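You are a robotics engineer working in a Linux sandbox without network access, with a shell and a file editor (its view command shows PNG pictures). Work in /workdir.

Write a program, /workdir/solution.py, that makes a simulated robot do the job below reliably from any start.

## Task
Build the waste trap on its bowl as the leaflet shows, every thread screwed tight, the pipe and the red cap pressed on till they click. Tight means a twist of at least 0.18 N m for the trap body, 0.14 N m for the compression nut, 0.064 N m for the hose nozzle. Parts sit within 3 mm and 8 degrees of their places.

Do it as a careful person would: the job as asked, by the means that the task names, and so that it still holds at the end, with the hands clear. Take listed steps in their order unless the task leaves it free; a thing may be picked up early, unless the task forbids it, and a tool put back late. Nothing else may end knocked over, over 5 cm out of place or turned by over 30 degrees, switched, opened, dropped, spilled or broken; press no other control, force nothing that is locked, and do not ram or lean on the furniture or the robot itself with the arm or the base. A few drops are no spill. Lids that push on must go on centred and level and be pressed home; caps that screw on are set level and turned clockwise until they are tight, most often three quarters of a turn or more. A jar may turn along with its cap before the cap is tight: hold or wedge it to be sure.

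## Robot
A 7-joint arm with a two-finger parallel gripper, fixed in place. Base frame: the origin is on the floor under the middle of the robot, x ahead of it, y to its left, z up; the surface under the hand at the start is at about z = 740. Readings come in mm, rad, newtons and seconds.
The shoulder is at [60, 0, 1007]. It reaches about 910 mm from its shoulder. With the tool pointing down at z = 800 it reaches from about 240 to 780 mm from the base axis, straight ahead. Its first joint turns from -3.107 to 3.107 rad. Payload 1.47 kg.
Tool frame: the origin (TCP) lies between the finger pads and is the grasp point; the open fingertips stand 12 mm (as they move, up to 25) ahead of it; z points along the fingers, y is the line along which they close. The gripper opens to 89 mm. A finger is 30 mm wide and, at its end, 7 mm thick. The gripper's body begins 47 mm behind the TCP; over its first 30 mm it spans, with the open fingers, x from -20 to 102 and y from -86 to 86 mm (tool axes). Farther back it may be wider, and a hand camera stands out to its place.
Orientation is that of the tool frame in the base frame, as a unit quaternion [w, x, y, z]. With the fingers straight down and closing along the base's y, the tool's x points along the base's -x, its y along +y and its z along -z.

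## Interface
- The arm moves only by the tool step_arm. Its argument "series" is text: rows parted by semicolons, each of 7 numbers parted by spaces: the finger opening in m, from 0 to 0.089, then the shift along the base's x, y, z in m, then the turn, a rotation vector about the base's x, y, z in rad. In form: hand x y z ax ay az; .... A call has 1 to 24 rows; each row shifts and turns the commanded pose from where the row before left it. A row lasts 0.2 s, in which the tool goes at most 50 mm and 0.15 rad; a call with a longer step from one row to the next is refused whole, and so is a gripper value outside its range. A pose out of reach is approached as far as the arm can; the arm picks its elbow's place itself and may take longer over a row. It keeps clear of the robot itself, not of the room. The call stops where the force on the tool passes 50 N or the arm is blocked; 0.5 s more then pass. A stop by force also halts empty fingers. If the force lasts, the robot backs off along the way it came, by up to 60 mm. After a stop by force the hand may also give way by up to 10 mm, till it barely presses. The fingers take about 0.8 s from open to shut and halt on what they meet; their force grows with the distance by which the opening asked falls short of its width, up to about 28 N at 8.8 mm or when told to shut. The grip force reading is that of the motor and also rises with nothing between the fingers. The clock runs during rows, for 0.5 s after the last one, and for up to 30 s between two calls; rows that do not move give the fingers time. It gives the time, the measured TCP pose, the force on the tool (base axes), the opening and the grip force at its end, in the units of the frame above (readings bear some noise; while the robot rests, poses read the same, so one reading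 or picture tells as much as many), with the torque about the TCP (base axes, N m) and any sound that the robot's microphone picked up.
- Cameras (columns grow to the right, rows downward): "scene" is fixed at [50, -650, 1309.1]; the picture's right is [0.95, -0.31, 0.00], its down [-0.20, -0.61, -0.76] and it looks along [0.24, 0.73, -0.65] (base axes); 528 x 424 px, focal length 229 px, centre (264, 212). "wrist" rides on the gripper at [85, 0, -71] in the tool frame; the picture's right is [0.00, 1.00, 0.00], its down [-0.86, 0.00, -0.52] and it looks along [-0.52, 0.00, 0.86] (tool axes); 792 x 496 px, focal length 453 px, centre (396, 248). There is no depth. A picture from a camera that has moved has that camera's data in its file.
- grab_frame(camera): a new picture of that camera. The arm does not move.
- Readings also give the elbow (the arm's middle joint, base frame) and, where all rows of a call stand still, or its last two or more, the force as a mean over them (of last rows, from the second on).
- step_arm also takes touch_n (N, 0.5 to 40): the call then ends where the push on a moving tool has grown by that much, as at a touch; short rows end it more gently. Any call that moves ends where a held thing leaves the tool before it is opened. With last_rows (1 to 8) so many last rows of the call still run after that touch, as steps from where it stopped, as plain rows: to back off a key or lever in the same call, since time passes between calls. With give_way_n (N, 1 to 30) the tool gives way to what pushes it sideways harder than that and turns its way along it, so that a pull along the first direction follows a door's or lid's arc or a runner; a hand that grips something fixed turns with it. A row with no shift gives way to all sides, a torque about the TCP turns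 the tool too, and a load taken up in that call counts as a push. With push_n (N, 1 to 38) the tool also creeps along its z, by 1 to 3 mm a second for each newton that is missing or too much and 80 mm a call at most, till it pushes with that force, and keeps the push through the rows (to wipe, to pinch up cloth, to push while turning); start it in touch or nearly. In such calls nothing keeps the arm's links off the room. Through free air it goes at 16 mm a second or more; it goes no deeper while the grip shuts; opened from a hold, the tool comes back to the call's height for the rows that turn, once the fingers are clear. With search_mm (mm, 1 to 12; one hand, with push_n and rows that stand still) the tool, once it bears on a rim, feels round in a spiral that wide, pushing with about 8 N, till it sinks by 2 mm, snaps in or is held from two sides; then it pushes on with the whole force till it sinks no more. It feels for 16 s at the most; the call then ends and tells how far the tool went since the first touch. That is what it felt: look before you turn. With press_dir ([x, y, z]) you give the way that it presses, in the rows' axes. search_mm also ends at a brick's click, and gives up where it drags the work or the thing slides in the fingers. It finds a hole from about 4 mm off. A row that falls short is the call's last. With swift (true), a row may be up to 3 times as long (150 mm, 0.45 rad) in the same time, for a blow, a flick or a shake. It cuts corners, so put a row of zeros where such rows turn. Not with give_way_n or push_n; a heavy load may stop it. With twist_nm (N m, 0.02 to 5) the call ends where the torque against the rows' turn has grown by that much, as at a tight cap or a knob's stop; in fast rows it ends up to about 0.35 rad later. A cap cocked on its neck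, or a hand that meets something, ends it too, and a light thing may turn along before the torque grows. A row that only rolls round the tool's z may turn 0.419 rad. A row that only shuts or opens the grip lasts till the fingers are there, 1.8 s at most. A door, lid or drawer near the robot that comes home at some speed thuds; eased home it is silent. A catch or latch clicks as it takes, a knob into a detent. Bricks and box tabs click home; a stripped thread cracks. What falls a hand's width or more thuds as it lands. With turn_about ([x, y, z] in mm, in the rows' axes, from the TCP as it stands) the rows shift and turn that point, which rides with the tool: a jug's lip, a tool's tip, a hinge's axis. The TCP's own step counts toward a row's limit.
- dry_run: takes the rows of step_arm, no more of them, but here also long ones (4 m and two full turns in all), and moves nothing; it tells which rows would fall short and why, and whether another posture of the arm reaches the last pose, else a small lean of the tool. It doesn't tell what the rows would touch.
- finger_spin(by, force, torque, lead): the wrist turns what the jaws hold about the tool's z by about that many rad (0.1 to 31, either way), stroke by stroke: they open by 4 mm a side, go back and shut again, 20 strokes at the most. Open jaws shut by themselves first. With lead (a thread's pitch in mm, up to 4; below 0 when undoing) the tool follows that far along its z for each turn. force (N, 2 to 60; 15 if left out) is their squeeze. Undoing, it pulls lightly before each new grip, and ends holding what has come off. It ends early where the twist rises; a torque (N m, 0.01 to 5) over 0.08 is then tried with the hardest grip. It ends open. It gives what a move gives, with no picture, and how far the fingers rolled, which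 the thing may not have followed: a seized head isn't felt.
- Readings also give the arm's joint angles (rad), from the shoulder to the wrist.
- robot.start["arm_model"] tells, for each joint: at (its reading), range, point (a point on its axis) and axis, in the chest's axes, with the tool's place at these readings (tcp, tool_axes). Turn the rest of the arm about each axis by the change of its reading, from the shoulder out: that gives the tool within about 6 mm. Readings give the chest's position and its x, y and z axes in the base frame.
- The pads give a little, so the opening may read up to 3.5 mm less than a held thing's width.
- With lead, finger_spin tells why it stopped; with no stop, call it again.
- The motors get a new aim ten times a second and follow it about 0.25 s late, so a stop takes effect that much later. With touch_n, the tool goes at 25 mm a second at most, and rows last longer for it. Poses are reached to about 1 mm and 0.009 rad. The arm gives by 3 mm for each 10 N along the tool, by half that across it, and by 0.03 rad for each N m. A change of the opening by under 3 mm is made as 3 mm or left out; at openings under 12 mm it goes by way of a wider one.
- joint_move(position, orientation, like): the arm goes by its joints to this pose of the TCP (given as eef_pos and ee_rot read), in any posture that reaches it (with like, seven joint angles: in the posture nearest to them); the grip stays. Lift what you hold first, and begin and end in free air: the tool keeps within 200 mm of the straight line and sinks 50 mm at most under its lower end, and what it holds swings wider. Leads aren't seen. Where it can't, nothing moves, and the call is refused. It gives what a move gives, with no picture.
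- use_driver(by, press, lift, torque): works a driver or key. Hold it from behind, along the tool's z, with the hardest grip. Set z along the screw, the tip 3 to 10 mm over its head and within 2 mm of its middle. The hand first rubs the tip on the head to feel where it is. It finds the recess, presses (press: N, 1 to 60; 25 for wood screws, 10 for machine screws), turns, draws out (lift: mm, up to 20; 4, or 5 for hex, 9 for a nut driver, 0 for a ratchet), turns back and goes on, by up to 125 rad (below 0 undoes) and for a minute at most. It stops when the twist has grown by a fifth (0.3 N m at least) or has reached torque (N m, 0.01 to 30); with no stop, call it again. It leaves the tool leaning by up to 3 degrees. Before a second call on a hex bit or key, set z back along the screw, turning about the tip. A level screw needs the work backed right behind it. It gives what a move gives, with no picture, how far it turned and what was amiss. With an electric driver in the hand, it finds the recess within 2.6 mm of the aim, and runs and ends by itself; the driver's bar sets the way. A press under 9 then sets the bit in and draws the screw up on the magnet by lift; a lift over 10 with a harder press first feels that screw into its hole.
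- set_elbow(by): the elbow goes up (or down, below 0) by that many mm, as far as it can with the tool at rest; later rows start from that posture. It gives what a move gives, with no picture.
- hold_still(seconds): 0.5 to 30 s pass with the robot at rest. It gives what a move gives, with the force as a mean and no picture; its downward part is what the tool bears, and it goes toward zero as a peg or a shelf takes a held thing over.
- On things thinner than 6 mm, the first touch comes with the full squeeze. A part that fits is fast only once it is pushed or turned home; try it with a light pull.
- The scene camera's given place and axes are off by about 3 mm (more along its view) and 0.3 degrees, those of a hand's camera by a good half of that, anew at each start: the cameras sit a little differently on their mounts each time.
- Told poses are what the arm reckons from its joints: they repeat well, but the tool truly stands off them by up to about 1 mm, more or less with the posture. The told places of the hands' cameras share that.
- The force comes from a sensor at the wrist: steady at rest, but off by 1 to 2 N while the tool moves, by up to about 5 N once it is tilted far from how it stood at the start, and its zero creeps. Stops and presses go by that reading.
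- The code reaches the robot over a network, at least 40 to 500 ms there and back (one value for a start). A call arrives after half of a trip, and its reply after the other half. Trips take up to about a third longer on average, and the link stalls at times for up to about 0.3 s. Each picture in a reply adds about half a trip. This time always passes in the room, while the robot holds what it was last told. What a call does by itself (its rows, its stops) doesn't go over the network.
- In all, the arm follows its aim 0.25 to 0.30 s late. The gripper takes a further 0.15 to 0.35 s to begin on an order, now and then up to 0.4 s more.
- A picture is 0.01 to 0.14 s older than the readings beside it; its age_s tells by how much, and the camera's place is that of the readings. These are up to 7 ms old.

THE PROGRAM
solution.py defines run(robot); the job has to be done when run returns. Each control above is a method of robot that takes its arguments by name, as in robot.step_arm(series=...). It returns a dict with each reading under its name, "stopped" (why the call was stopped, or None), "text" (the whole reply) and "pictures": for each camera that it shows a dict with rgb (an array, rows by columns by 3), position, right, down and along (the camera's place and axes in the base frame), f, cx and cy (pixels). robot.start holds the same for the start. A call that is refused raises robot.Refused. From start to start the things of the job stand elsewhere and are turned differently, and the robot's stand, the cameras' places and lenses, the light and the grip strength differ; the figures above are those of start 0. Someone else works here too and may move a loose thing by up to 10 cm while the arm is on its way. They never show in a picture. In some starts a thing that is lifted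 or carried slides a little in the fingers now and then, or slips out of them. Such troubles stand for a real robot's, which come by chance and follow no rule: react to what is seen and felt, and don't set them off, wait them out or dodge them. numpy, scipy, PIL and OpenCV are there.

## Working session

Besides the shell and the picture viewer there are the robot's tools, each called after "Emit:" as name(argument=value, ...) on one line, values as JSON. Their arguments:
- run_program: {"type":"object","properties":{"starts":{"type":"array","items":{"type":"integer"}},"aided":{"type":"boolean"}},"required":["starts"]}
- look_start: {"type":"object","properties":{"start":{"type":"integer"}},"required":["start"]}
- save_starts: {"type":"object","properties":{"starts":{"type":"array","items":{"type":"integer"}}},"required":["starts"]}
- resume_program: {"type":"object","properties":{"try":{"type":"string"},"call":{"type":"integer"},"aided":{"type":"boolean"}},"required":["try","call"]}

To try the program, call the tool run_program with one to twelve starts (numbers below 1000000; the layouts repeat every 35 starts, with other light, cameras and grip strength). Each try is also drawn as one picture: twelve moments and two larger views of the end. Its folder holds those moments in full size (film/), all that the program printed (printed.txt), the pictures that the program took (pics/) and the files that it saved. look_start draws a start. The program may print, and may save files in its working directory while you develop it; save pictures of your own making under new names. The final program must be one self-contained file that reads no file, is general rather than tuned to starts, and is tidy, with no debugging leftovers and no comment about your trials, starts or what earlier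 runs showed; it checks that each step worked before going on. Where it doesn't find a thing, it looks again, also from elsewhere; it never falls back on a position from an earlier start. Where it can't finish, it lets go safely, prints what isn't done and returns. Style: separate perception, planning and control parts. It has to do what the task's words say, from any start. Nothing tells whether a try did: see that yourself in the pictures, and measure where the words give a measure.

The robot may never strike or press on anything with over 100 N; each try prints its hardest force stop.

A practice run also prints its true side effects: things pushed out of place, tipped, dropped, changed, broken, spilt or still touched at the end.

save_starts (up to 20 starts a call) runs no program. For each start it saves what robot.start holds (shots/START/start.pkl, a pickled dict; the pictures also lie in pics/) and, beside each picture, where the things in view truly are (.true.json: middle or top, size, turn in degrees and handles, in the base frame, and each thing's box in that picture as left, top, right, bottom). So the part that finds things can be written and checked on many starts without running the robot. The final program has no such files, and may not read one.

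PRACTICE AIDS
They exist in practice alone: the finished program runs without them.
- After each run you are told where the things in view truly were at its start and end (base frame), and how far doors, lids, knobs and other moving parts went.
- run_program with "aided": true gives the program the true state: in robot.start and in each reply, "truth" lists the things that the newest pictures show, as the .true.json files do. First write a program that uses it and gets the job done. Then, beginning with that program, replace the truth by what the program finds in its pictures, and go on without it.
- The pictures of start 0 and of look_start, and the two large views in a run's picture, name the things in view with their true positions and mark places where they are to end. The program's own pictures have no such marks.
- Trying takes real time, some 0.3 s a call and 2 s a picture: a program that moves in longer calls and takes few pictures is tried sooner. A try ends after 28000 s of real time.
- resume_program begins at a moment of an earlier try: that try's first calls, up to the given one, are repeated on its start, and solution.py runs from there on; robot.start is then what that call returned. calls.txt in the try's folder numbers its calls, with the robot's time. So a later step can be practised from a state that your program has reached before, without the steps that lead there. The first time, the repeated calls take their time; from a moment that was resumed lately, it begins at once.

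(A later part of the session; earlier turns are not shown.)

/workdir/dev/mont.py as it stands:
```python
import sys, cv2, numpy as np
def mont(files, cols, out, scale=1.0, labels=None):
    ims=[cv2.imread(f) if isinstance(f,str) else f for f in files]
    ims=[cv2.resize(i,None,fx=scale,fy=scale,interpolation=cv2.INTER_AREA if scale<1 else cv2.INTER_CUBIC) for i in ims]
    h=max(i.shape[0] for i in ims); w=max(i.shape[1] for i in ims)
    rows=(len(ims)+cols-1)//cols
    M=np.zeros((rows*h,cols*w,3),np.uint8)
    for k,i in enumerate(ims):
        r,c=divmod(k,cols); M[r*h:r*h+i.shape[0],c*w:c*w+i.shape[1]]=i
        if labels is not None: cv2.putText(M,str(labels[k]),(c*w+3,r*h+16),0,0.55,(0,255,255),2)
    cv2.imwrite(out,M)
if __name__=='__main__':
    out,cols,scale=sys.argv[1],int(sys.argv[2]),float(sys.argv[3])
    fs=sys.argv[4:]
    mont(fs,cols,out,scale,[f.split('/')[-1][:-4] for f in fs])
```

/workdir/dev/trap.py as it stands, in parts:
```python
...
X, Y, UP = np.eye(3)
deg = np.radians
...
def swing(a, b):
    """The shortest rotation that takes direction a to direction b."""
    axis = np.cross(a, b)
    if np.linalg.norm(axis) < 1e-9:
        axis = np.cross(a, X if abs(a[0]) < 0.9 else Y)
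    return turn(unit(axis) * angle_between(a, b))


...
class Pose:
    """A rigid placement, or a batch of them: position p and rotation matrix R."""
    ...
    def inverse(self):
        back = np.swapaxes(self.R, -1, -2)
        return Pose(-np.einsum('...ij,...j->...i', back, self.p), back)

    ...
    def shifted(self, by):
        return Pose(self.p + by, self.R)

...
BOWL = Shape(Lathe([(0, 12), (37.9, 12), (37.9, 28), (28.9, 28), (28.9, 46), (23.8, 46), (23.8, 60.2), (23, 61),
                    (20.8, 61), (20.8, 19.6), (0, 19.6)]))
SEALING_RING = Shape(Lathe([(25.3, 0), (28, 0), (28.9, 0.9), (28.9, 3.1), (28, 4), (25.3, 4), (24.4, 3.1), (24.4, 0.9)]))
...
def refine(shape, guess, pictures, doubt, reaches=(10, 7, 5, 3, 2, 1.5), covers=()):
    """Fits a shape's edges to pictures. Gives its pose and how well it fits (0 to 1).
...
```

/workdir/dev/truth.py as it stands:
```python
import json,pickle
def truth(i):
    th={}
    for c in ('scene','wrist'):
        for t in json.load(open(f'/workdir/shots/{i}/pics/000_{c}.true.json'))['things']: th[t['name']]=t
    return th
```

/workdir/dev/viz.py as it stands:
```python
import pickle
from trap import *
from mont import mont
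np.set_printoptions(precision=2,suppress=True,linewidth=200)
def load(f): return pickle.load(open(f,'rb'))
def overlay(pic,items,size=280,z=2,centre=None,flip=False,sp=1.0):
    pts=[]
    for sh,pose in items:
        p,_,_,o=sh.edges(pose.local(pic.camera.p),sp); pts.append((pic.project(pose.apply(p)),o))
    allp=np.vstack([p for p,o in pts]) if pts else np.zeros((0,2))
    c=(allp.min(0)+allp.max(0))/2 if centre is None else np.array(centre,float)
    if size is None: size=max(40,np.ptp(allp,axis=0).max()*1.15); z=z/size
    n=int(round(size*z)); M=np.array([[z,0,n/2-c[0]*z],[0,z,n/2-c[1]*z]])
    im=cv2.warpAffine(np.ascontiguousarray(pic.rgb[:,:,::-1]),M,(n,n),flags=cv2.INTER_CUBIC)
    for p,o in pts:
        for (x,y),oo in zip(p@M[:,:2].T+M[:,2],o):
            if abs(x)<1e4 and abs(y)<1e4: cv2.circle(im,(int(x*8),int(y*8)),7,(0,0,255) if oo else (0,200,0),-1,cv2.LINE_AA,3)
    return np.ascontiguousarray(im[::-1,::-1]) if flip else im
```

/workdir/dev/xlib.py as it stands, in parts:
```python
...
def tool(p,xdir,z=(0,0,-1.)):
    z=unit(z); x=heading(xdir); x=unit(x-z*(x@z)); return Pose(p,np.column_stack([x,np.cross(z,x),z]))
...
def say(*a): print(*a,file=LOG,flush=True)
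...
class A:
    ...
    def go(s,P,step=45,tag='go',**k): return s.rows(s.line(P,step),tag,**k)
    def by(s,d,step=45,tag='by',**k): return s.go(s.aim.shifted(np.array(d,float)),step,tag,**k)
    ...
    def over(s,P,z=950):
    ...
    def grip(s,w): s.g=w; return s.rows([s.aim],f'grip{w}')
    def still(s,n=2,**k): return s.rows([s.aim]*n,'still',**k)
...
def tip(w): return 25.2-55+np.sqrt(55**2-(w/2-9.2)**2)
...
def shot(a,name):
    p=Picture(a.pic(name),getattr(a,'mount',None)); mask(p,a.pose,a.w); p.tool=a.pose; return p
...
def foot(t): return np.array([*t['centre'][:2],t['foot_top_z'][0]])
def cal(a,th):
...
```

```bash
cd /workdir && for s in 12 14 7; do echo start $s; grep == runs/011_start$s/log.txt; done; grep -B7 '==' runs/011_start12/log.txt | tail -18 | cut -c1-220; for s in 12 14 7; do echo start $s; grep == runs/010_start$s/log.txt; done
```

```text
start 12
== (-11, 56, 0, 0, 0) tilt0 0 57.6/4.2 57.6/3.9 56.1/0.0 56.1/0.0 rise 0.0 tilt 0
== (-11, 56, 15, 0, 0) tilt0 0 56.1/0.1 56.1/0.0 56.1/0.1 56.1/0.0 rise 11.0 tilt 0
== (-11, 57, 0, 0, 0) tilt0 0 57.6/1.4 57.2/1.1 57.6/0.6 56.8/0.0 rise 0.0 tilt 0
== (-11, 55, 15, 0, 0) tilt0 0 55.7/1.9 55.7/0.9 55.7/1.7 54.8/0.1 rise 0.0 tilt 0
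== (-11, 55, 7, 0, 0) tilt0 0 57.2/5.0 56.8/3.9 55.7/0.5 55.7/1.4 rise 0.0 tilt 0
== (-11, 55, 0, 0, 0) tilt0 0 57.6/7.6 55.7/2.2 55.2/0.7 54.3/0.2 rise 0.0 tilt 0
== (-11, 54, 15, 0, 0) tilt0 0 55.7/5.4 55.2/3.7 54.3/2.1 53.7/0.1 rise 0.0 tilt 0
== (-11, 50, 15, 0, 0) tilt0 0 55.7/15.2 53.9/10.9 48.0/0.1 49.5/0.0 rise 0.0 tilt 6
start 14
== (-6, 56, 0, 8, 0) tilt0 0 57.7/3.5 56.4/0.9 56.1/0.2 56.1/0.1 rise 0.0 tilt 4
== (-6, 54, 15, 8, 0) tilt0 4 57.7/8.1 57.7/8.1 53.9/0.1 53.9/0.0 rise 0.0 tilt 0
== (-6, 54, 0, 8, 0) tilt0 0 57.7/8.1 54.2/1.1 53.9/0.8 53.6/0.1 rise 0.0 tilt 1
== (-6, 50, 15, 8, 0) tilt0 0 54.2/11.2 54.2/9.6 49.6/0.0 49.6/0.1 rise 0.0 tilt 0
== (-6, 50, 0, 8, 0) tilt0 0 56.7/16.5 55.5/13.0 49.6/0.2 49.6/0.1 rise 0.0 tilt 0
== (-6, 54, 0, 4, 0) tilt0 0 57.7/9.0 56.4/4.9 53.9/0.0 53.9/0.0 rise 0.0 tilt 2
== (-6, 54, 15, 4, 0) tilt0 2 56.1/4.4 55.2/2.4 53.6/0.1 53.6/0.0 rise 0.0 tilt 0
== (-6, 40, 15, 8, 0) tilt0 0 55.5/27.6 52.4/28.3 39.7/0.0 39.7/0.0 rise 0.0 tilt 2
start 7
== (-5, 56, 0, 0, 20) tilt0 0 58.1/4.0 57.7/2.7 55.9/0.0 55.9/0.1 rise 0.0 tilt 0
== (-5, 55, 15, 0, 20) tilt0 0 55.9/2.5 55.5/1.0 54.8/0.0 54.8/0.1 rise 0.0 tilt 0
== (-5, 54, 15, 0, 20) tilt0 0 55.9/4.6 55.5/3.8 54.4/0.5 54.0/0.0 rise 0.0 tilt 0
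== (-5, 54, 0, 0, 20) tilt0 0 58.1/9.3 56.2/4.5 54.0/0.0 54.0/0.1 rise 0.0 tilt 0
== (-5, 50, 15, 0, 20) tilt0 0 55.9/16.3 53.6/12.4 47.7/0.1 50.3/0.0 rise 0.0 tilt 0
== (-5, 50, 0, 0, 20) tilt0 0 58.1/21.3 54.4/12.9 48.8/0.1 48.8/0.0 rise 0.0 tilt 7
== (-5, 54, 15, 0, -20) tilt0 7 55.9/5.2 55.9/4.7 54.0/0.1 55.9/5.3 rise 3.0 tilt 7
== (-5, 54, 7, 0, -20) tilt0 27 57.0/18.1 57.0/17.4 55.9/5.1 55.9/4.1 rise 0.0 tilt 25
--
#70 go t=90.5 p=[ 36.7 579.3 787.3] dp=[-0.15  0.3   0.93] dR=[ 0.04 -0.25 -0.25] F=[-0.1  0.2  0.2] T=[-0.04, -0.02, 0.0] w=69.5 ff=0.1 
#71 go t=91.7 p=[ 36.8 578.9 776.7] dp=[-0.05 -0.1   0.33] dR=[-0.12 -0.23 -0.25] F=[-0.2 -0.2  0. ] T=[0.01, -0.04, 0.0] w=69.5 ff=0.1 
#72 still t=92.7 p=[ 36.8 578.9 776.7] dp=[-0.05 -0.1   0.33] dR=[-0.12 -0.23 -0.25] F=[-0.07  0.15  0.15] T=[-0.02, 0.0, 0.0] w=69.5 ff=0.0 
#73 grip54 t=94.3 p=[ 36.8 578.9 776.7] dp=[-0.05 -0.1   0.33] dR=[-0.12 -0.23 -0.25] F=[-0.11  0.15  0.15] T=[-0.02, -0.04, 0.01] w=55.7 ff=5.4 
#74 by t=95.3 p=[ 36.7 579.  779.1] dp=[-0.15  0.   -0.27] dR=[-0.12 -0.23 -0.25] F=[-0.2  0.3  0. ] T=[-0.04, -0.04, 0.0] w=55.2 ff=3.7 
#75 by t=97.1 p=[ 36.8 579.1 796.6] dp=[-0.05  0.1   0.23] dR=[ 0.04 -0.25 -0.25] F=[-0.1  0.2  0. ] T=[-0.03, -0.02, 0.0] w=54.3 ff=2.1 
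#76 still t=97.8 p=[ 36.9 579.  796.2] dp=[ 0.05  0.   -0.17] dR=[-0.12 -0.23 -0.25] F=[-0.16  0.18  0.  ] T=[-0.01, -0.03, 0.0] w=53.7 ff=0.1 ['stopped in row 1: the held thing left the tool; the commanded pose is now t
== (-11, 54, 15, 0, 0) tilt0 0 55.7/5.4 55.2/3.7 54.3/2.1 53.7/0.1 rise 0.0 tilt 0
--
#81 go t=102.3 p=[ 36.9 579.7 786.6] dp=[-0.11  0.52  0.24] dR=[-0.12 -0.23 -0.25] F=[0.  0.2 0.2] T=[-0.04, -0.01, 0.0] w=69.5 ff=0.1 
#82 go t=103.6 p=[ 36.7 579.3 776.2] dp=[-0.31  0.12 -0.16] dR=[-0.12 -0.23 -0.25] F=[0.  0.1 0. ] T=[-0.02, -0.01, 0.0] w=69.5 ff=0.2 
#83 still t=104.6 p=[ 36.7 579.4 776.4] dp=[-0.31  0.22  0.04] dR=[-0.12 -0.23 -0.25] F=[-0.07  0.12  0.04] T=[-0.04, -0.03, 0.01] w=69.5 ff=0.2 
#84 grip50 t=106.0 p=[ 36.7 579.4 776.4] dp=[-0.31  0.22  0.04] dR=[-0.12 -0.23 -0.25] F=[-0.08  0.13  0.04] T=[-0.04, -0.02, 0.0] w=55.7 ff=15.2 
#85 by t=107.1 p=[ 36.8 578.8 778.4] dp=[-0.21 -0.38 -0.96] dR=[-0.12 -0.23 -0.25] F=[-0.1  0.5 -2.4] T=[0.0, -0.04, 0.01] w=53.9 ff=10.9 
#86 by t=108.9 p=[ 37.2 579.9 796.7] dp=[0.19 0.72 0.34] dR=[-0.04  0.25  0.17] F=[-0.3  0.1  0. ] T=[-0.03, -0.04, 0.0] w=48.0 ff=0.1 ['stopped in row 4: the held thing left the tool; the commanded pose is now the measu
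#87 still t=111.7 p=[ 37.2 579.9 796.6] dp=[ 0.   0.  -0.1] dR=[0. 0. 0.] F=[-0.12  0.29  0.03] T=[-0.05, -0.02, 0.0] w=49.5 ff=0.0 
== (-11, 50, 15, 0, 0) tilt0 0 55.7/15.2 53.9/10.9 48.0/0.1 49.5/0.0 rise 0.0 tilt 6
start 12
== -4 3 0 [ 37.06 578.84 765.85] 0.42310733320600347 [ 36. 578. 766.]
== -4 3 15 [ 36.67 579.15 765.78] 0.38905567007589537 [ 36. 578. 766.]
== -9 3 0 [ 36.7  578.91 765.64] 0.44991079586163313 [ 36. 578. 766.]
== -9 6 15 [ 37.26 579.01 765.39] 0.4338945343706496 [ 37. 578. 766.]
start 14
== -4 4 0 [ 96.84 447.47 766.42] 0.5451534295635652 [ 97. 448. 766.]
== -4 4 15 [ 97.71 447.56 766.39] 0.506874335492056 [ 98. 448. 766.]
== -2 4 0 [ 96.78 446.03 765.44] 0.47730556755539777 [ 98. 447. 765.]
== -11 4 0 [ 98.74 446.18 763.12] 0.3398577033422338 [ 99. 447. 763.]
start 7
== -6 2 0 [115.15 448.31 766.47] 0.4610872187761661 [114. 448. 766.]
== -6 2 15 [115.77 445.72 765.23] 0.47679390927879306 [115. 446. 765.]
== -6 3 0 [116.53 447.46 766.18] 0.5181441788136016 [116. 447. 766.]
== -6 3 15 [119.13 438.39 751.2 ] 0.19513902605586017 [120. 439. 751.]
```

```bash
cd /workdir && cat > solution.py <<'EOF'
import sys; sys.path.insert(0,'/workdir/dev')
from xlib import *
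from truth import truth
import os
TR={12:[(-8,50,15),(-8,54,15)],14:[(-8,44,15),(-8,52,0)],8:[(-8,55,15),(-12,30,15)]}
def run(robot):
    st=int(os.getcwd().split('start')[-1]); th=truth(st); a=A(robot); a.truth.update(th)
    a.mount,_=pickle.load(open(f'/workdir/runs/{"011" if st==8 else "009"}_start{st}/cal.pk','rb'))
    n,shape,w='sealing ring',SEALING_RING,58
    for k,(h,cmd,dy) in enumerate(TR[st]):
        c=foot(a.truth[n]); yw=deg(a.truth[n]['yaw']+120+dy); a.g=w+12; a.over(tool(c+[0,0,h+tip(w)+35],yw),z=900 if k==0 else 0); p=shot(a,'x'); t=a.truth[n]; c=foot(t)
        P,q=refine(shape,Pose(c),[p],(5,0.4,1e-4,0.1))
        T=tool(P.p+[0,0,h+tip(w)],yw)
        a.go(T.shifted([0,0,10])); a.go(T,step=5); a.still(1); shot(a,f's{k}_0'); a.grip(cmd); shot(a,f's{k}_1')
        for j,d in enumerate((2,2,2,2,3,9)):
            a.by([0,0,d],step=5); shot(a,f's{k}_{j+2}'); t2=a.truth[n]; say('==',TR[st][k],j,a.pose.p[2].round(1),a.w,a.last['finger_force'],a.f,t2)
        if t2['centre'][2]<775: a.grip(w+12)
        else: a.by([0,0,768.5-t2['centre'][2]],step=4,touch_n=2); a.grip(w+12)
EOF
```

```text
(no output)
```

Emit:
run_program(starts=[8,12,14], aided=true)

```text
start 8: the program ran to its end; ended at 31 s after 42 calls; force stops 0; side effects: none; picture: runs/012_start8/film.png
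truly, at the start (base frame, mm): trap bowl stand middle [358.0, 354.0, 770.0], turned 7.0 degrees; sealing ring middle [162.0, 489.0, 768.0], turned -41.0 degrees; compression washer middle [87.0, 555.0, 769.0], turned -41.0 degrees; flat washer middle [520.0, 72.0, 768.0], turned -49.0 degrees; trap body middle [298.0, 614.0, 787.0], turned 60.0 degrees; compression nut middle [121.0, 666.0, 761.0], turned -167.0 degrees; inlet pipe middle [587.0, 200.0, 797.0], turned -49.0 degrees; hose nozzle middle [609.0, 84.0, 769.0], turned -46.0 degrees; blanking cap middle [553.0, 325.0, 758.0], turned -112.0 degrees; trap leaflet middle [567.0, 585.0, 873.0], turned -49.0 degrees; inlet parts board middle [533.0, 164.0, 759.0], turned -49.0 degrees
truly, at the end (base frame, mm): trap bowl stand middle [358.0, 354.0, 770.0], turned 7.0 degrees; sealing ring middle [162.0, 489.0, 768.0], turned -44.0 degrees; compression washer middle [88.0, 554.0, 769.0], turned -40.0 degrees; trap body middle [297.0, 612.0, 787.0], turned 60.0 degrees; compression nut middle [121.0, 665.0, 761.0], turned -168.0 degrees; inlet pipe middle [587.0, 200.0, 797.0], turned -49.0 degrees; hose nozzle middle [609.0, 84.0, 769.0], turned -46.0 degrees; trap parts board middle [171.0, 573.0, 754.0], turned -41.0 degrees; trap leaflet middle [567.0, 585.0, 873.0], turned -49.0 degrees

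start 12: the program ran to its end; ended at 41 s after 42 calls; force stops 0; side effects: none; picture: runs/012_start12/film.png
truly, at the start (base frame, mm): trap bowl stand middle [254.0, 420.0, 770.0], turned 170.0 degrees; sealing ring middle [36.0, 578.0, 768.0], turned -59.0 degrees; compression washer middle [-14.0, 664.0, 769.0], turned -59.0 degrees; flat washer middle [544.0, 102.0, 768.0], turned -41.0 degrees; trap body middle [218.0, 630.0, 787.0], turned 39.0 degrees; compression nut middle [114.0, 630.0, 761.0], turned 102.0 degrees; inlet pipe middle [594.0, 237.0, 797.0], turned -41.0 degrees; hose nozzle middle [527.0, 184.0, 769.0], turned 75.0 degrees; blanking cap middle [497.0, 309.0, 758.0], turned -144.0 degrees; trap parts board middle [71.0, 657.0, 754.0], turned -59.0 degrees
truly, at the end (base frame, mm): trap bowl stand middle [254.0, 420.0, 770.0], turned 170.0 degrees; sealing ring middle [36.0, 577.0, 768.0], turned -59.0 degrees; compression washer middle [-15.0, 664.0, 769.0], turned -59.0 degrees; flat washer middle [544.0, 102.0, 768.0], turned -41.0 degrees; trap body middle [218.0, 630.0, 787.0], turned 39.0 degrees; compression nut middle [113.0, 630.0, 761.0], turned 102.0 degrees; inlet pipe middle [594.0, 237.0, 797.0], turned -41.0 degrees; hose nozzle middle [527.0, 184.0, 769.0], turned 75.0 degrees; blanking cap middle [497.0, 309.0, 758.0], turned -144.0 degrees; trap parts board middle [71.0, 656.0, 754.0], turned -59.0 degrees

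start 14: the program ran to its end; ended at 33 s after 42 calls; force stops 0; side effects: none; picture: runs/012_start14/film.png
truly, at the start (base frame, mm): trap bowl stand middle [301.0, 327.0, 770.0], turned -49.0 degrees; sealing ring middle [97.0, 448.0, 768.0], turned -47.0 degrees; compression washer middle [29.0, 522.0, 769.0], turned -47.0 degrees; flat washer middle [484.0, 37.0, 768.0], turned -50.0 degrees; trap body middle [260.0, 550.0, 787.0], turned -63.0 degrees; compression nut middle [98.0, 666.0, 761.0], turned 159.0 degrees; inlet pipe middle [554.0, 163.0, 797.0], turned -50.0 degrees; hose nozzle middle [484.0, 140.0, 769.0], turned -63.0 degrees; blanking cap middle [489.0, 242.0, 758.0], turned -71.0 degrees; trap parts board middle [115.0, 533.0, 754.0], turned -47.0 degrees; trap leaflet middle [470.0, 602.0, 873.0], turned -48.0 degrees; inlet parts board middle [499.0, 128.0, 759.0], turned -50.0 degrees
truly, at the end (base frame, mm): trap bowl stand middle [301.0, 327.0, 770.0], turned -49.0 degrees; sealing ring middle [98.0, 447.0, 768.0], turned -62.0 degrees; compression washer middle [29.0, 522.0, 769.0], turned -48.0 degrees; flat washer middle [484.0, 37.0, 768.0], turned -50.0 degrees; trap body middle [259.0, 548.0, 787.0], turned -63.0 degrees; compression nut middle [98.0, 665.0, 761.0], turned 159.0 degrees; inlet pipe middle [554.0, 163.0, 797.0], turned -50.0 degrees; hose nozzle middle [484.0, 140.0, 769.0], turned -63.0 degrees; blanking cap middle [489.0, 242.0, 758.0], turned -71.0 degrees; trap parts board middle [114.0, 532.0, 754.0], turned -48.0 degrees; trap leaflet middle [470.0, 602.0, 873.0], turned -48.0 degrees
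```

```bash
cd /workdir && for s in 8 12 14; do grep == runs/012_start$s/log.txt | sed "s/{'name.*'centre'//; s/'size.*'yaw'//; s/'foot.*//" | cut -c1-150; done; cd dev; python3 -c "
from viz import *
ims=[]
for s,k in ((12,0),(14,0),(8,1)):
  for j in (0,1,2,3,4,5):
    d=load(f'../runs/012_start{s}/s{k}_{j}.pkl'); ims.append(np.ascontiguousarray(d['rgb'][130:430,246:546,::-1]))
mont(ims,6,'../out/a.png',0.9)
"
```

```text
== (-8, 55, 15) 0 782.1 56.1 1.6 [0.1 0.  0.1] : [162.0, 489.0, 768.0], : -41.0, 'tilt': 0, 
== (-8, 55, 15) 1 784.1 55.1 0.3 [ 0.1 -0.1  0.1] : [162.0, 489.0, 769.0], : -41.0, 'tilt': 1, 
== (-8, 55, 15) 2 786.3 55.8 0.8 [ 0.1  0.  -0.3] : [162.0, 489.0, 768.0], : -41.0, 'tilt': 0, 
== (-8, 55, 15) 3 788.0 55.8 1.8 [-0.1 -0.1  0.6] : [162.0, 489.0, 769.0], : -41.0, 'tilt': 0, 
== (-8, 55, 15) 4 790.5 54.7 0.1 [0.3 0.1 0.1] : [162.0, 489.0, 768.0], : -41.0, 'tilt': 0, 
== (-8, 55, 15) 5 799.8 54.7 0.0 [0.1 0.1 0.1] : [162.0, 489.0, 768.0], : -41.0, 'tilt': 0, 
== (-12, 30, 15) 0 777.7 53.7 28.3 [-0.1 -0.5 -0.6] : [161.0, 489.0, 768.0], : -41.0, 'tilt': 1, 
== (-12, 30, 15) 1 779.1 54.4 28.0 [ 0.2  0.3 -1.9] : [161.0, 488.0, 769.0], : -41.0, 'tilt': 0, 
== (-12, 30, 15) 2 780.6 54.4 27.7 [-0.3  0.3 -3.2] : [161.0, 488.0, 769.0], : -41.0, 'tilt': 1, 
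== (-12, 30, 15) 3 782.8 53.7 27.2 [ 0.1  0.1 -3.1] : [161.0, 488.0, 769.0], : -41.0, 'tilt': 1, 
== (-12, 30, 15) 4 786.0 54.4 27.7 [ 0.1  0.4 -3.2] : [161.0, 488.0, 770.0], : -41.0, 'tilt': 1, 
== (-12, 30, 15) 5 796.8 29.9 0.0 [-0.4 -1.3  2.5] : [161.0, 489.0, 769.0], : -41.0, 'tilt': 3, 
== (-8, 50, 15) 0 781.1 53.7 10.3 [ 0.6 -0.3 -1.1] : [36.0, 578.0, 769.0], : -59.0, 'tilt': 2, 
== (-8, 50, 15) 1 785.3 54.8 15.9 [-0.1 -0.1  0. ] : [36.0, 578.0, 768.0], : -59.0, 'tilt': 0, 
== (-8, 50, 15) 2 786.6 59.6 0.6 [ 0.  -0.2  0.2] : [36.0, 578.0, 768.0], : -59.0, 'tilt': 0, 
== (-8, 50, 15) 3 788.7 51.3 1.9 [ 0.1 -0.1  0.1] : [36.0, 578.0, 770.0], : -59.0, 'tilt': 0, 
== (-8, 50, 15) 4 791.0 50.8 1.9 [-0.3 -0.1  0.4] : [35.0, 578.0, 770.0], : -59.0, 'tilt': 1, 
== (-8, 50, 15) 5 798.9 49.9 0.0 [ 0.   0.  -0.2] : [36.0, 578.0, 768.0], : -59.0, 'tilt': 0, 
== (-8, 54, 15) 0 779.6 55.2 1.7 [-0.1 -0.1  0.1] : [36.0, 577.0, 768.0], : -58.0, 'tilt': 0, 
== (-8, 54, 15) 1 781.6 55.7 3.5 [-0.2  0.2  0.4] : [36.0, 578.0, 768.0], : -59.0, 'tilt': 1, 
== (-8, 54, 15) 2 783.6 55.2 1.8 [ 0.  -0.1  0. ] : [36.0, 578.0, 768.0], : -59.0, 'tilt': 0, 
== (-8, 54, 15) 3 785.7 55.7 3.2 [0.  0.  0.2] : [36.0, 578.0, 768.0], : -59.0, 'tilt': 1, 
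== (-8, 54, 15) 4 788.8 54.8 1.2 [0. 0. 0.] : [36.0, 578.0, 768.0], : -59.0, 'tilt': 0, 
== (-8, 54, 15) 5 797.7 53.9 0.0 [-0.2  0.1  0.1] : [36.0, 577.0, 768.0], : -59.0, 'tilt': 0, 
== (-8, 44, 15) 0 781.3 54.2 26.5 [ 0.   0.5 -2. ] : [97.0, 448.0, 768.0], : -47.0, 'tilt': 1, 
== (-8, 44, 15) 1 783.2 53.9 26.8 [ 0.   0.5 -2.4] : [96.0, 448.0, 768.0], : -47.0, 'tilt': 1, 
== (-8, 44, 15) 2 784.8 54.9 27.3 [-0.2  0.2 -3.1] : [97.0, 449.0, 769.0], : -47.0, 'tilt': 2, 
== (-8, 44, 15) 3 790.5 47.7 5.1 [-0.5 -0.4  2.1] : [96.0, 451.0, 770.0], : -47.0, 'tilt': 0, 
== (-8, 44, 15) 4 791.8 45.3 2.2 [-0.5  0.5  1.1] : [96.0, 449.0, 770.0], : -47.0, 'tilt': 0, 
== (-8, 44, 15) 5 800.7 44.0 0.1 [0.2 0.2 0.3] : [96.0, 448.0, 768.0], : -47.0, 'tilt': 0, 
== (-8, 52, 0) 0 782.0 53.3 8.0 [0.3 0.1 0. ] : [96.0, 447.0, 769.0], : -52.0, 'tilt': 2, 
== (-8, 52, 0) 1 783.4 53.9 16.9 [-0.2  0.2 -0.4] : [96.0, 448.0, 769.0], : -60.0, 'tilt': 2, 
== (-8, 52, 0) 2 785.7 54.9 4.9 [-0.2 -0.1 -0.1] : [96.0, 448.0, 769.0], : -60.0, 'tilt': 2, 
== (-8, 52, 0) 3 787.7 55.2 9.3 [ 0.2 -0.2  0. ] : [96.0, 448.0, 769.0], : -60.0, 'tilt': 2, 
== (-8, 52, 0) 4 790.3 51.1 0.3 [ 0.4 -0.5  0.4] : [96.0, 448.0, 770.0], : -61.0, 'tilt': 2, 
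== (-8, 52, 0) 5 799.5 50.8 0.0 [ 0.  -0.1  0. ] : [98.0, 447.0, 768.0], : -62.0, 'tilt': 5, 
```

View /workdir/out/a.png

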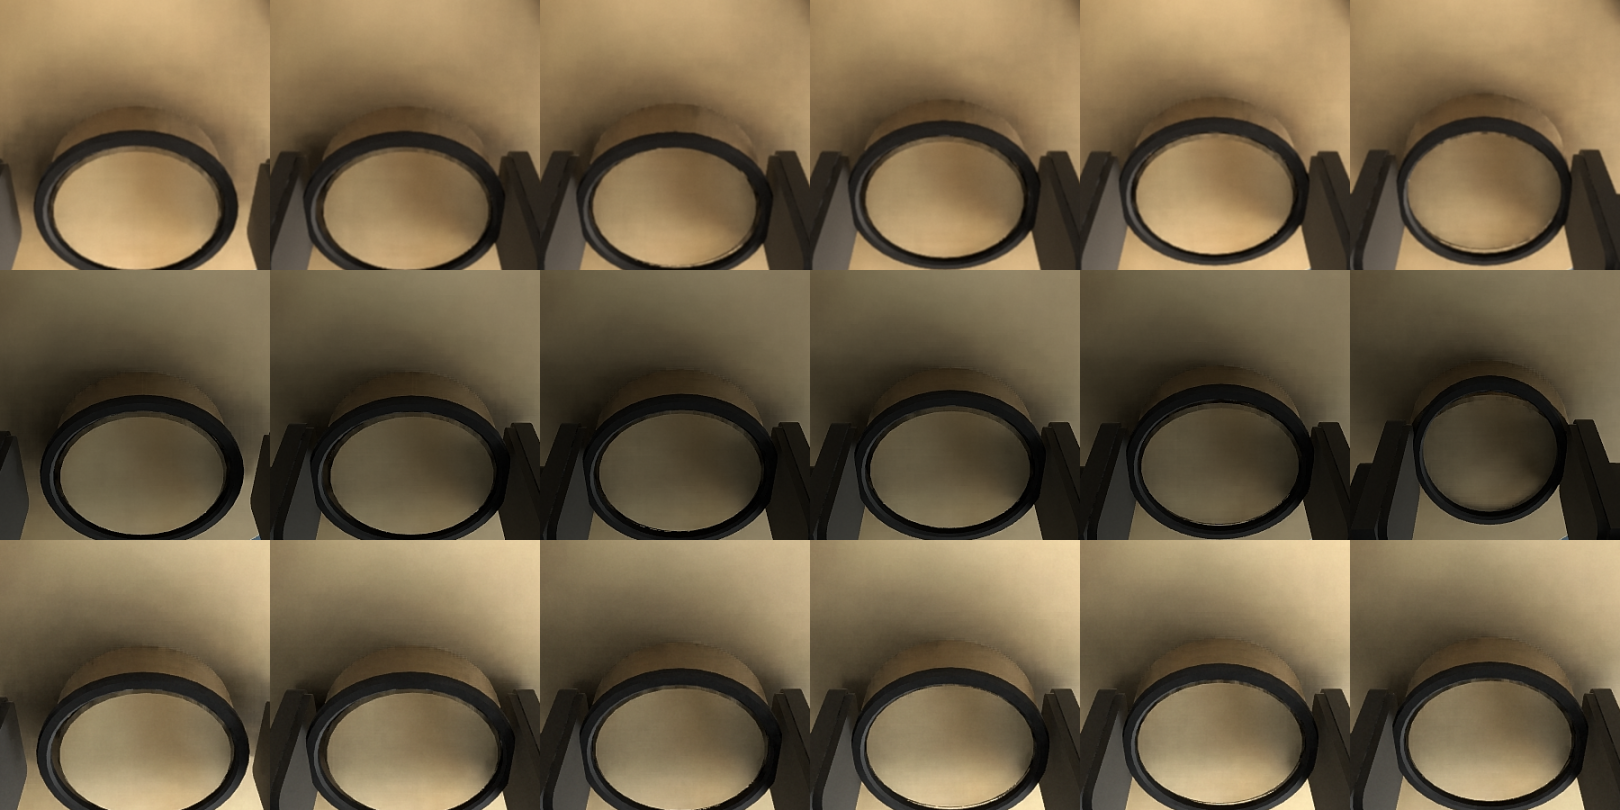

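```bash
cd /workdir && cat > solution.py <<'EOF'
import sys; sys.path.insert(0,'/workdir/dev')
from xlib import *
from truth import truth
import os
def tr(t): return t['centre'],t['yaw'],t['tilt']
def run(robot):
    st=int(os.getcwd().split('start')[-1]); th=truth(st); a=A(robot); a.truth.update(th)
    a.mount,bowl=pickle.load(open(f'/workdir/runs/{"011" if st==8 else "009"}_start{st}/cal.pk','rb'))
    n,shape,w='sealing ring',SEALING_RING,58
    c=foot(a.truth[n]); yw=deg(a.truth[n]['yaw']+120+(15 if st!=12 else 0)); a.g=w+12; a.over(tool(c+[0,0,tip(w)+35],yw),z=900); p=shot(a,'x'); t=a.truth[n]; c=foot(t)
    P,q=refine(shape,Pose(c),[p],(5,0.4,1e-4,0.1)); say('ring',P.p,q)
    if st==14:
        T=tool(P.p+[0,0,-6+tip(w)],yw)
        a.go(T.shifted([0,0,10])); a.go(T,step=5); a.still(1); a.grip(56); a.by([0,0,20],step=5); shot(a,'s0'); say('==',56,a.w,a.last['finger_force'],tr(a.truth[n]))
        for j,g in enumerate((53,53,53,50,50,44,44,56)):
            a.grip(g); a.still(10); shot(a,f's{j+1}'); say('==',g,a.w,a.last['finger_force'],tr(a.truth[n]))
        return
    T=tool(P.p+[0,0,2+tip(20)],yw); T=T.shifted(T.R[:,1]*23.6); a.g=20
    a.go(T.shifted([0,0,6])); a.still(1); a.go(T.shifted([0,0,-4]),step=1,touch_n=1.5); a.still(2); shot(a,'s0'); a.grip(0); shot(a,'s1'); say('== shut',a.w,a.last['finger_force'],tr(a.truth[n]))
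    a.by([0,0,20],step=5); shot(a,'s2'); say('== up',a.w,a.last['finger_force'],tr(a.truth[n]))
    a.still(20); p=shot(a,'s3'); say('== wait',a.w,a.last['finger_force'],tr(a.truth[n]))
    P,q=refine(shape,P.shifted([0,0,20]),[p],(3,2,0.1,0.1)); hold=a.pose.inverse()@P; say('hold',hold.p,np.degrees(P.tilt),q)
    B=foot(a.truth['trap bowl stand']); R=swing(P.axis,UP)@P.R
    G=Pose(B+[0,0,61+15],R)@hold.inverse(); a.over(G,z=900); p=shot(a,'s4'); say('== over',a.w,a.last['finger_force'],tr(a.truth[n]))
    P,q=refine(shape,a.pose@hold,[p],(1,1,0.03,0.1)); hold=a.pose.inverse()@P; say('hold',hold.p,np.degrees(P.tilt),q)
    Bp,q=refine(BOWL,Pose(foot(a.truth['trap bowl stand'])),[p],(3,0.3,1e-4,0.1),covers=[(shape,P)]); say('bowl',Bp.p,q,bowl.p)
    d=Bp.p+[0,0,64]-P.p; a.by(d,step=5); a.still(1); shot(a,'s5'); a.by([0,0,-8],step=1,touch_n=1.5); a.still(2); shot(a,'s6'); say('== down',a.w,a.last['finger_force'],tr(a.truth[n]))
    a.grip(20); shot(a,'s7'); say('== open',tr(a.truth[n])); a.by([0,0,40]); shot(a,'s8'); say('== end',tr(a.truth[n]),B)
EOF
```

```text
(no output)
```

Emit:
run_program(starts=[8,12,14], aided=true)

```text
start 8: the program ran to its end; ended at 32 s after 25 calls; force stops 0; side effects: none; picture: runs/013_start8/film.png
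truly, at the start (base frame, mm): trap bowl stand middle [358.0, 354.0, 770.0], turned 7.0 degrees; sealing ring middle [162.0, 489.0, 768.0], turned -41.0 degrees; compression washer middle [87.0, 555.0, 769.0], turned -41.0 degrees; flat washer middle [520.0, 72.0, 768.0], turned -49.0 degrees; trap body middle [298.0, 614.0, 787.0], turned 60.0 degrees; compression nut middle [121.0, 666.0, 761.0], turned -167.0 degrees; inlet pipe middle [587.0, 200.0, 797.0], turned -49.0 degrees; hose nozzle middle [609.0, 84.0, 769.0], turned -46.0 degrees; blanking cap middle [553.0, 325.0, 758.0], turned -112.0 degrees; trap leaflet middle [567.0, 585.0, 873.0], turned -49.0 degrees; inlet parts board middle [533.0, 164.0, 759.0], turned -49.0 degrees
truly, at the end (base frame, mm): trap bowl stand middle [439.0, 411.0, 770.0], turned 5.0 degrees; sealing ring middle [161.0, 489.0, 768.0], turned -41.0 degrees; compression washer middle [87.0, 555.0, 769.0], turned -41.0 degrees; trap body middle [298.0, 614.0, 787.0], turned 60.0 degrees; compression nut middle [121.0, 666.0, 761.0], turned -167.0 degrees; inlet pipe middle [587.0, 200.0, 797.0], turned -49.0 degrees; hose nozzle middle [609.0, 84.0, 769.0], turned -46.0 degrees; blanking cap middle [553.0, 325.0, 758.0], turned -112.0 degrees; trap leaflet middle [567.0, 585.0, 873.0], turned -49.0 degrees; inlet parts board middle [533.0, 164.0, 759.0], turned -49.0 degrees; trap parts board middle [171.0, 575.0, 754.0], turned -41.0 degrees

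start 12: the program ran to its end; ended at 35 s after 25 calls; force stops 0; side effects: none; picture: runs/013_start12/film.png
truly, at the start (base frame, mm): trap bowl stand middle [254.0, 420.0, 770.0], turned 170.0 degrees; sealing ring middle [36.0, 578.0, 768.0], turned -59.0 degrees; compression washer middle [-14.0, 664.0, 769.0], turned -59.0 degrees; flat washer middle [544.0, 102.0, 768.0], turned -41.0 degrees; trap body middle [218.0, 630.0, 787.0], turned 39.0 degrees; compression nut middle [114.0, 630.0, 761.0], turned 102.0 degrees; inlet pipe middle [594.0, 237.0, 797.0], turned -41.0 degrees; hose nozzle middle [527.0, 184.0, 769.0], turned 75.0 degrees; blanking cap middle [497.0, 309.0, 758.0], turned -144.0 degrees; trap parts board middle [71.0, 657.0, 754.0], turned -59.0 degrees
truly, at the end (base frame, mm): trap bowl stand middle [254.0, 420.0, 770.0], turned 170.0 degrees; sealing ring middle [36.0, 579.0, 768.0], turned -61.0 degrees; compression washer middle [-14.0, 664.0, 769.0], turned -59.0 degrees; flat washer middle [544.0, 102.0, 768.0], turned -41.0 degrees; trap body middle [218.0, 631.0, 787.0], turned 39.0 degrees; compression nut middle [113.0, 631.0, 761.0], turned 102.0 degrees; inlet pipe middle [594.0, 237.0, 797.0], turned -41.0 degrees; hose nozzle middle [527.0, 184.0, 769.0], turned 75.0 degrees; blanking cap middle [497.0, 309.0, 758.0], turned -144.0 degrees; trap leaflet middle [550.0, 602.0, 873.0], turned -44.0 degrees; trap parts board middle [71.0, 657.0, 754.0], turned -59.0 degrees; inlet parts board middle [545.0, 194.0, 759.0], turned -41.0 degrees

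start 14: the program ran to its end; ended at 41 s after 32 calls; force stops 0; side effects: none; picture: runs/013_start14/film.png
truly, at the start (base frame, mm): trap bowl stand middle [301.0, 327.0, 770.0], turned -49.0 degrees; sealing ring middle [97.0, 448.0, 768.0], turned -47.0 degrees; compression washer middle [29.0, 522.0, 769.0], turned -47.0 degrees; flat washer middle [484.0, 37.0, 768.0], turned -50.0 degrees; trap body middle [260.0, 550.0, 787.0], turned -63.0 degrees; compression nut middle [98.0, 666.0, 761.0], turned 159.0 degrees; inlet pipe middle [554.0, 163.0, 797.0], turned -50.0 degrees; hose nozzle middle [484.0, 140.0, 769.0], turned -63.0 degrees; blanking cap middle [489.0, 242.0, 758.0], turned -71.0 degrees; trap parts board middle [115.0, 533.0, 754.0], turned -47.0 degrees; trap leaflet middle [470.0, 602.0, 873.0], turned -48.0 degrees; inlet parts board middle [499.0, 128.0, 759.0], turned -50.0 degrees
truly, at the end (base frame, mm): trap bowl stand middle [301.0, 327.0, 770.0], turned -49.0 degrees; sealing ring middle [97.0, 448.0, 768.0], turned -47.0 degrees; compression washer middle [29.0, 522.0, 769.0], turned -47.0 degrees; flat washer middle [484.0, 37.0, 768.0], turned -50.0 degrees; trap body middle [260.0, 550.0, 787.0], turned -63.0 degrees; compression nut middle [98.0, 666.0, 761.0], turned 159.0 degrees; inlet pipe middle [554.0, 163.0, 797.0], turned -50.0 degrees; hose nozzle middle [484.0, 140.0, 769.0], turned -63.0 degrees; blanking cap middle [489.0, 242.0, 758.0], turned -71.0 degrees; trap parts board middle [115.0, 533.0, 754.0], turned -47.0 degrees; trap leaflet middle [470.0, 602.0, 873.0], turned -48.0 degrees
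```

```bash
cd /workdir && cat runs/013_start8/log.txt | cut -c1-200; for s in 12 14; do grep -v '^#' runs/013_start$s/log.txt | cut -c1-150; done; cd dev; python3 -c "
from viz import *
import os
ims=[]
for s in (8,12,14):
  for j in (1,3,4,6,7,8):
    f=f'../runs/013_start{s}/s{j}.pkl'
    ims.append(np.ascontiguousarray(load(f)['rgb'][96:496,196:596,::-1]) if os.path.exists(f) else np.zeros((400,400,3),np.uint8))
mont(ims,6,'../out/a.png',0.65)
"
```

```text
#1 over t=3.6 p=[161.3 489.  822.4] dp=[-0.7   0.   -0.11] dR=[ 0.24  0.09 -0.03] F=[-0.1  0.2 -0.1] T=[-0.03, -0.01, 0.0] w=70.0 ff=0.1 
    q [ 1.12  0.31  0.25  2.11 -0.11  0.73 -0.2 ] plan [ 1.37  0.3   0.    2.11  0.    0.73 -0.28]
ring [161.97 489.07 766.36] 0.5173117015725418
#3 go t=5.3 p=[185.3 490.6 799. ] dp=[-0.21 -0.11 -0.56] dR=[-0.16 -0.01 -0.03] F=[0.3 0.  0. ] T=[-0.02, 0.03, 0.01] w=20.4 ff=0.0 
#4 still t=6.2 p=[185.2 490.7 799.1] dp=[-0.31 -0.01 -0.46] dR=[-0.16 -0.01 -0.03] F=[0.01 0.   0.07] T=[-0.01, 0.0, 0.01] w=20.4 ff=0.0 
#5 go t=8.4 p=[185.1 490.8 793.7] dp=[-0.41  0.09  4.14] dR=[-0.16 -0.01 -0.03] F=[0.3 0.  0.5] T=[0.03, 0.05, 0.02] w=20.4 ff=0.1 ["stopped in row 8: the force on the tool changed by as much as was a
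#6 still t=9.4 p=[185.1 490.8 793.7] dp=[0. 0. 0.] dR=[0. 0. 0.] F=[ 0.23 -0.09  0.25] T=[0.0, 0.04, 0.02] w=20.4 ff=0.1 
#8 grip0 t=11.1 p=[185.1 490.8 793.9] dp=[0.  0.  0.2] dR=[0. 0. 0.] F=[ 0.21 -0.12  0.49] T=[-0.02, 0.02, 0.0] w=0.0 ff=21.8 
== shut 0.0 21.8 ([161.0, 489.0, 768.0], -41.0, 0)
#10 by t=12.3 p=[185.1 490.4 803.6] dp=[  0.   -0.4 -10.1] dR=[0. 0. 0.] F=[-0.1 -0.1 -0.3] T=[-0.02, 0.0, 0.01] w=0.0 ff=23.0 ['stopped in row 3: the held thing left the tool; the commanded pose is n
== up 0.0 23.0 ([161.0, 489.0, 768.0], -41.0, 0)
#12 still t=17.2 p=[185.1 490.4 803.7] dp=[0.  0.  0.1] dR=[0. 0. 0.] F=[-0.03  0.19 -0.09] T=[-0.03, 0.0, 0.01] w=0.0 ff=22.6 
== wait 0.0 22.6 ([161.0, 489.0, 768.0], -41.0, 0)
hold [  0.5  -23.2   17.38] 1.480261182930585 0.08076451387279407
#14 over t=20.5 p=[380.6 355.  833.9] dp=[-0.12 -0.08 -0.07] dR=[0.13 0.01 0.17] F=[-0.1 -0.1  0. ] T=[0.01, -0.01, 0.01] w=0.0 ff=22.8 
    q [ 0.79  0.21  0.05  2.21 -0.04  0.71 -0.77] plan [ 0.85  0.21 -0.    2.2  -0.03  0.71 -0.78]
== over 0.0 22.8 ([161.0, 489.0, 768.0], -41.0, 0)
hold [  0.93 -22.93  17.67] 0.3584747534834904 0.016405245321124157
bowl [438.21 409.87 740.59] 0.3848130598037631 [357.64 353.34 740.66]
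#16 by t=25.5 p=[460.1 411.2 825.5] dp=[-0.71  0.59  2.59] dR=[0.04 0.09 0.16] F=[-3.5 -1.9  6.8] T=[-0.17, 0.11, -0.03] w=0.0 ff=22.5 
#17 still t=26.4 p=[460.1 411.2 825.4] dp=[-0.71  0.59  2.49] dR=[0.04 0.09 0.16] F=[-3.73 -2.04  7.04] T=[-0.16, 0.09, -0.03] w=0.0 ff=22.5 
#19 by t=27.6 p=[460.1 411.1 825.5] dp=[-0.71  0.49 10.59] dR=[0.13 0.01 0.17] F=[-0.6  0.   1. ] T=[0.0, -0.02, 0.0] w=0.0 ff=22.6 ["stopped in row 2: the force on the tool changed by as much as was 
#20 still t=28.7 p=[460.1 411.1 825.5] dp=[0. 0. 0.] dR=[0. 0. 0.] F=[-0.2   0.08  0.45] T=[-0.02, -0.01, 0.01] w=0.0 ff=23.0 
== down 0.0 23.0 ([161.0, 489.0, 768.0], -41.0, 0)
#22 grip20 t=30.3 p=[460.6 411.1 825.2] dp=[ 0.5  0.  -0.3] dR=[0. 0. 0.] F=[ 0.07 -0.1   0.34] T=[0.0, 0.01, 0.01] w=20.1 ff=0.1 
== open ([161.0, 489.0, 768.0], -41.0, 0)
#24 by t=32.2 p=[460.5 411.2 864.3] dp=[ 0.4  0.1 -1.2] dR=[0. 0. 0.] F=[-0.2  0.   0. ] T=[0.0, -0.03, 0.01] w=20.1 ff=0.2 
== end ([161.0, 489.0, 768.0], -41.0, 0) [358. 354. 740.]
    q [ 1.62  0.53 -0.02  1.75  0.01  0.86  0.54] plan [1.61 0.53 0.   1.76 0.   0.86 0.55]
ring [ 37.04 578.89 765.75] 0.4342945537116711
== shut 0.0 22.5 ([36.0, 579.0, 768.0], -61.0, 0)
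== up 0.0 22.9 ([36.0, 579.0, 768.0], -61.0, 0)
== wait 0.0 22.0 ([36.0, 579.0, 768.0], -61.0, 0)
hold [ -0.09 -22.48  27.3 ] 4.365201218724342 0.09945241412129754
    q [ 1.23  0.11 -0.13  2.32 -0.02  0.64  0.05] plan [ 1.1   0.11 -0.    2.32 -0.04  0.65  0.06]
== over 0.0 22.7 ([36.0, 579.0, 768.0], -61.0, 0)
hold [  0.03 -22.45  27.51] 0.3729239124953886 0.11451276421185326
bowl [254.37 420.47 740.41] 0.44292220791554726 [253.92 420.6  740.3 ]
== down 0.0 22.5 ([36.0, 579.0, 768.0], -61.0, 0)
== open ([36.0, 579.0, 768.0], -61.0, 0)
== end ([36.0, 579.0, 768.0], -61.0, 0) [254. 420. 740.]
    q [ 1.09  0.18  0.41  2.3  -0.11  0.69  0.04] plan [ 1.49  0.16 -0.    2.3  -0.    0.68 -0.05]
ring [ 96.83 447.63 766.46] 0.563666472020192
== 56 56.1 0.0 ([97.0, 448.0, 785.0], -47.0, 0)
== 53 52.7 0.1 ([97.0, 448.0, 768.0], -47.0, 0)
== 53 52.7 0.1 ([97.0, 448.0, 768.0], -47.0, 0)
== 53 52.7 0.1 ([97.0, 448.0, 768.0], -47.0, 0)
== 50 49.9 0.1 ([97.0, 448.0, 768.0], -47.0, 0)
== 50 49.9 0.0 ([97.0, 448.0, 768.0], -47.0, 0)
== 44 44.0 0.0 ([97.0, 448.0, 768.0], -47.0, 0)
== 44 44.0 0.0 ([97.0, 448.0, 768.0], -47.0, 0)
== 56 56.1 0.0 ([97.0, 448.0, 768.0], -47.0, 0)
```

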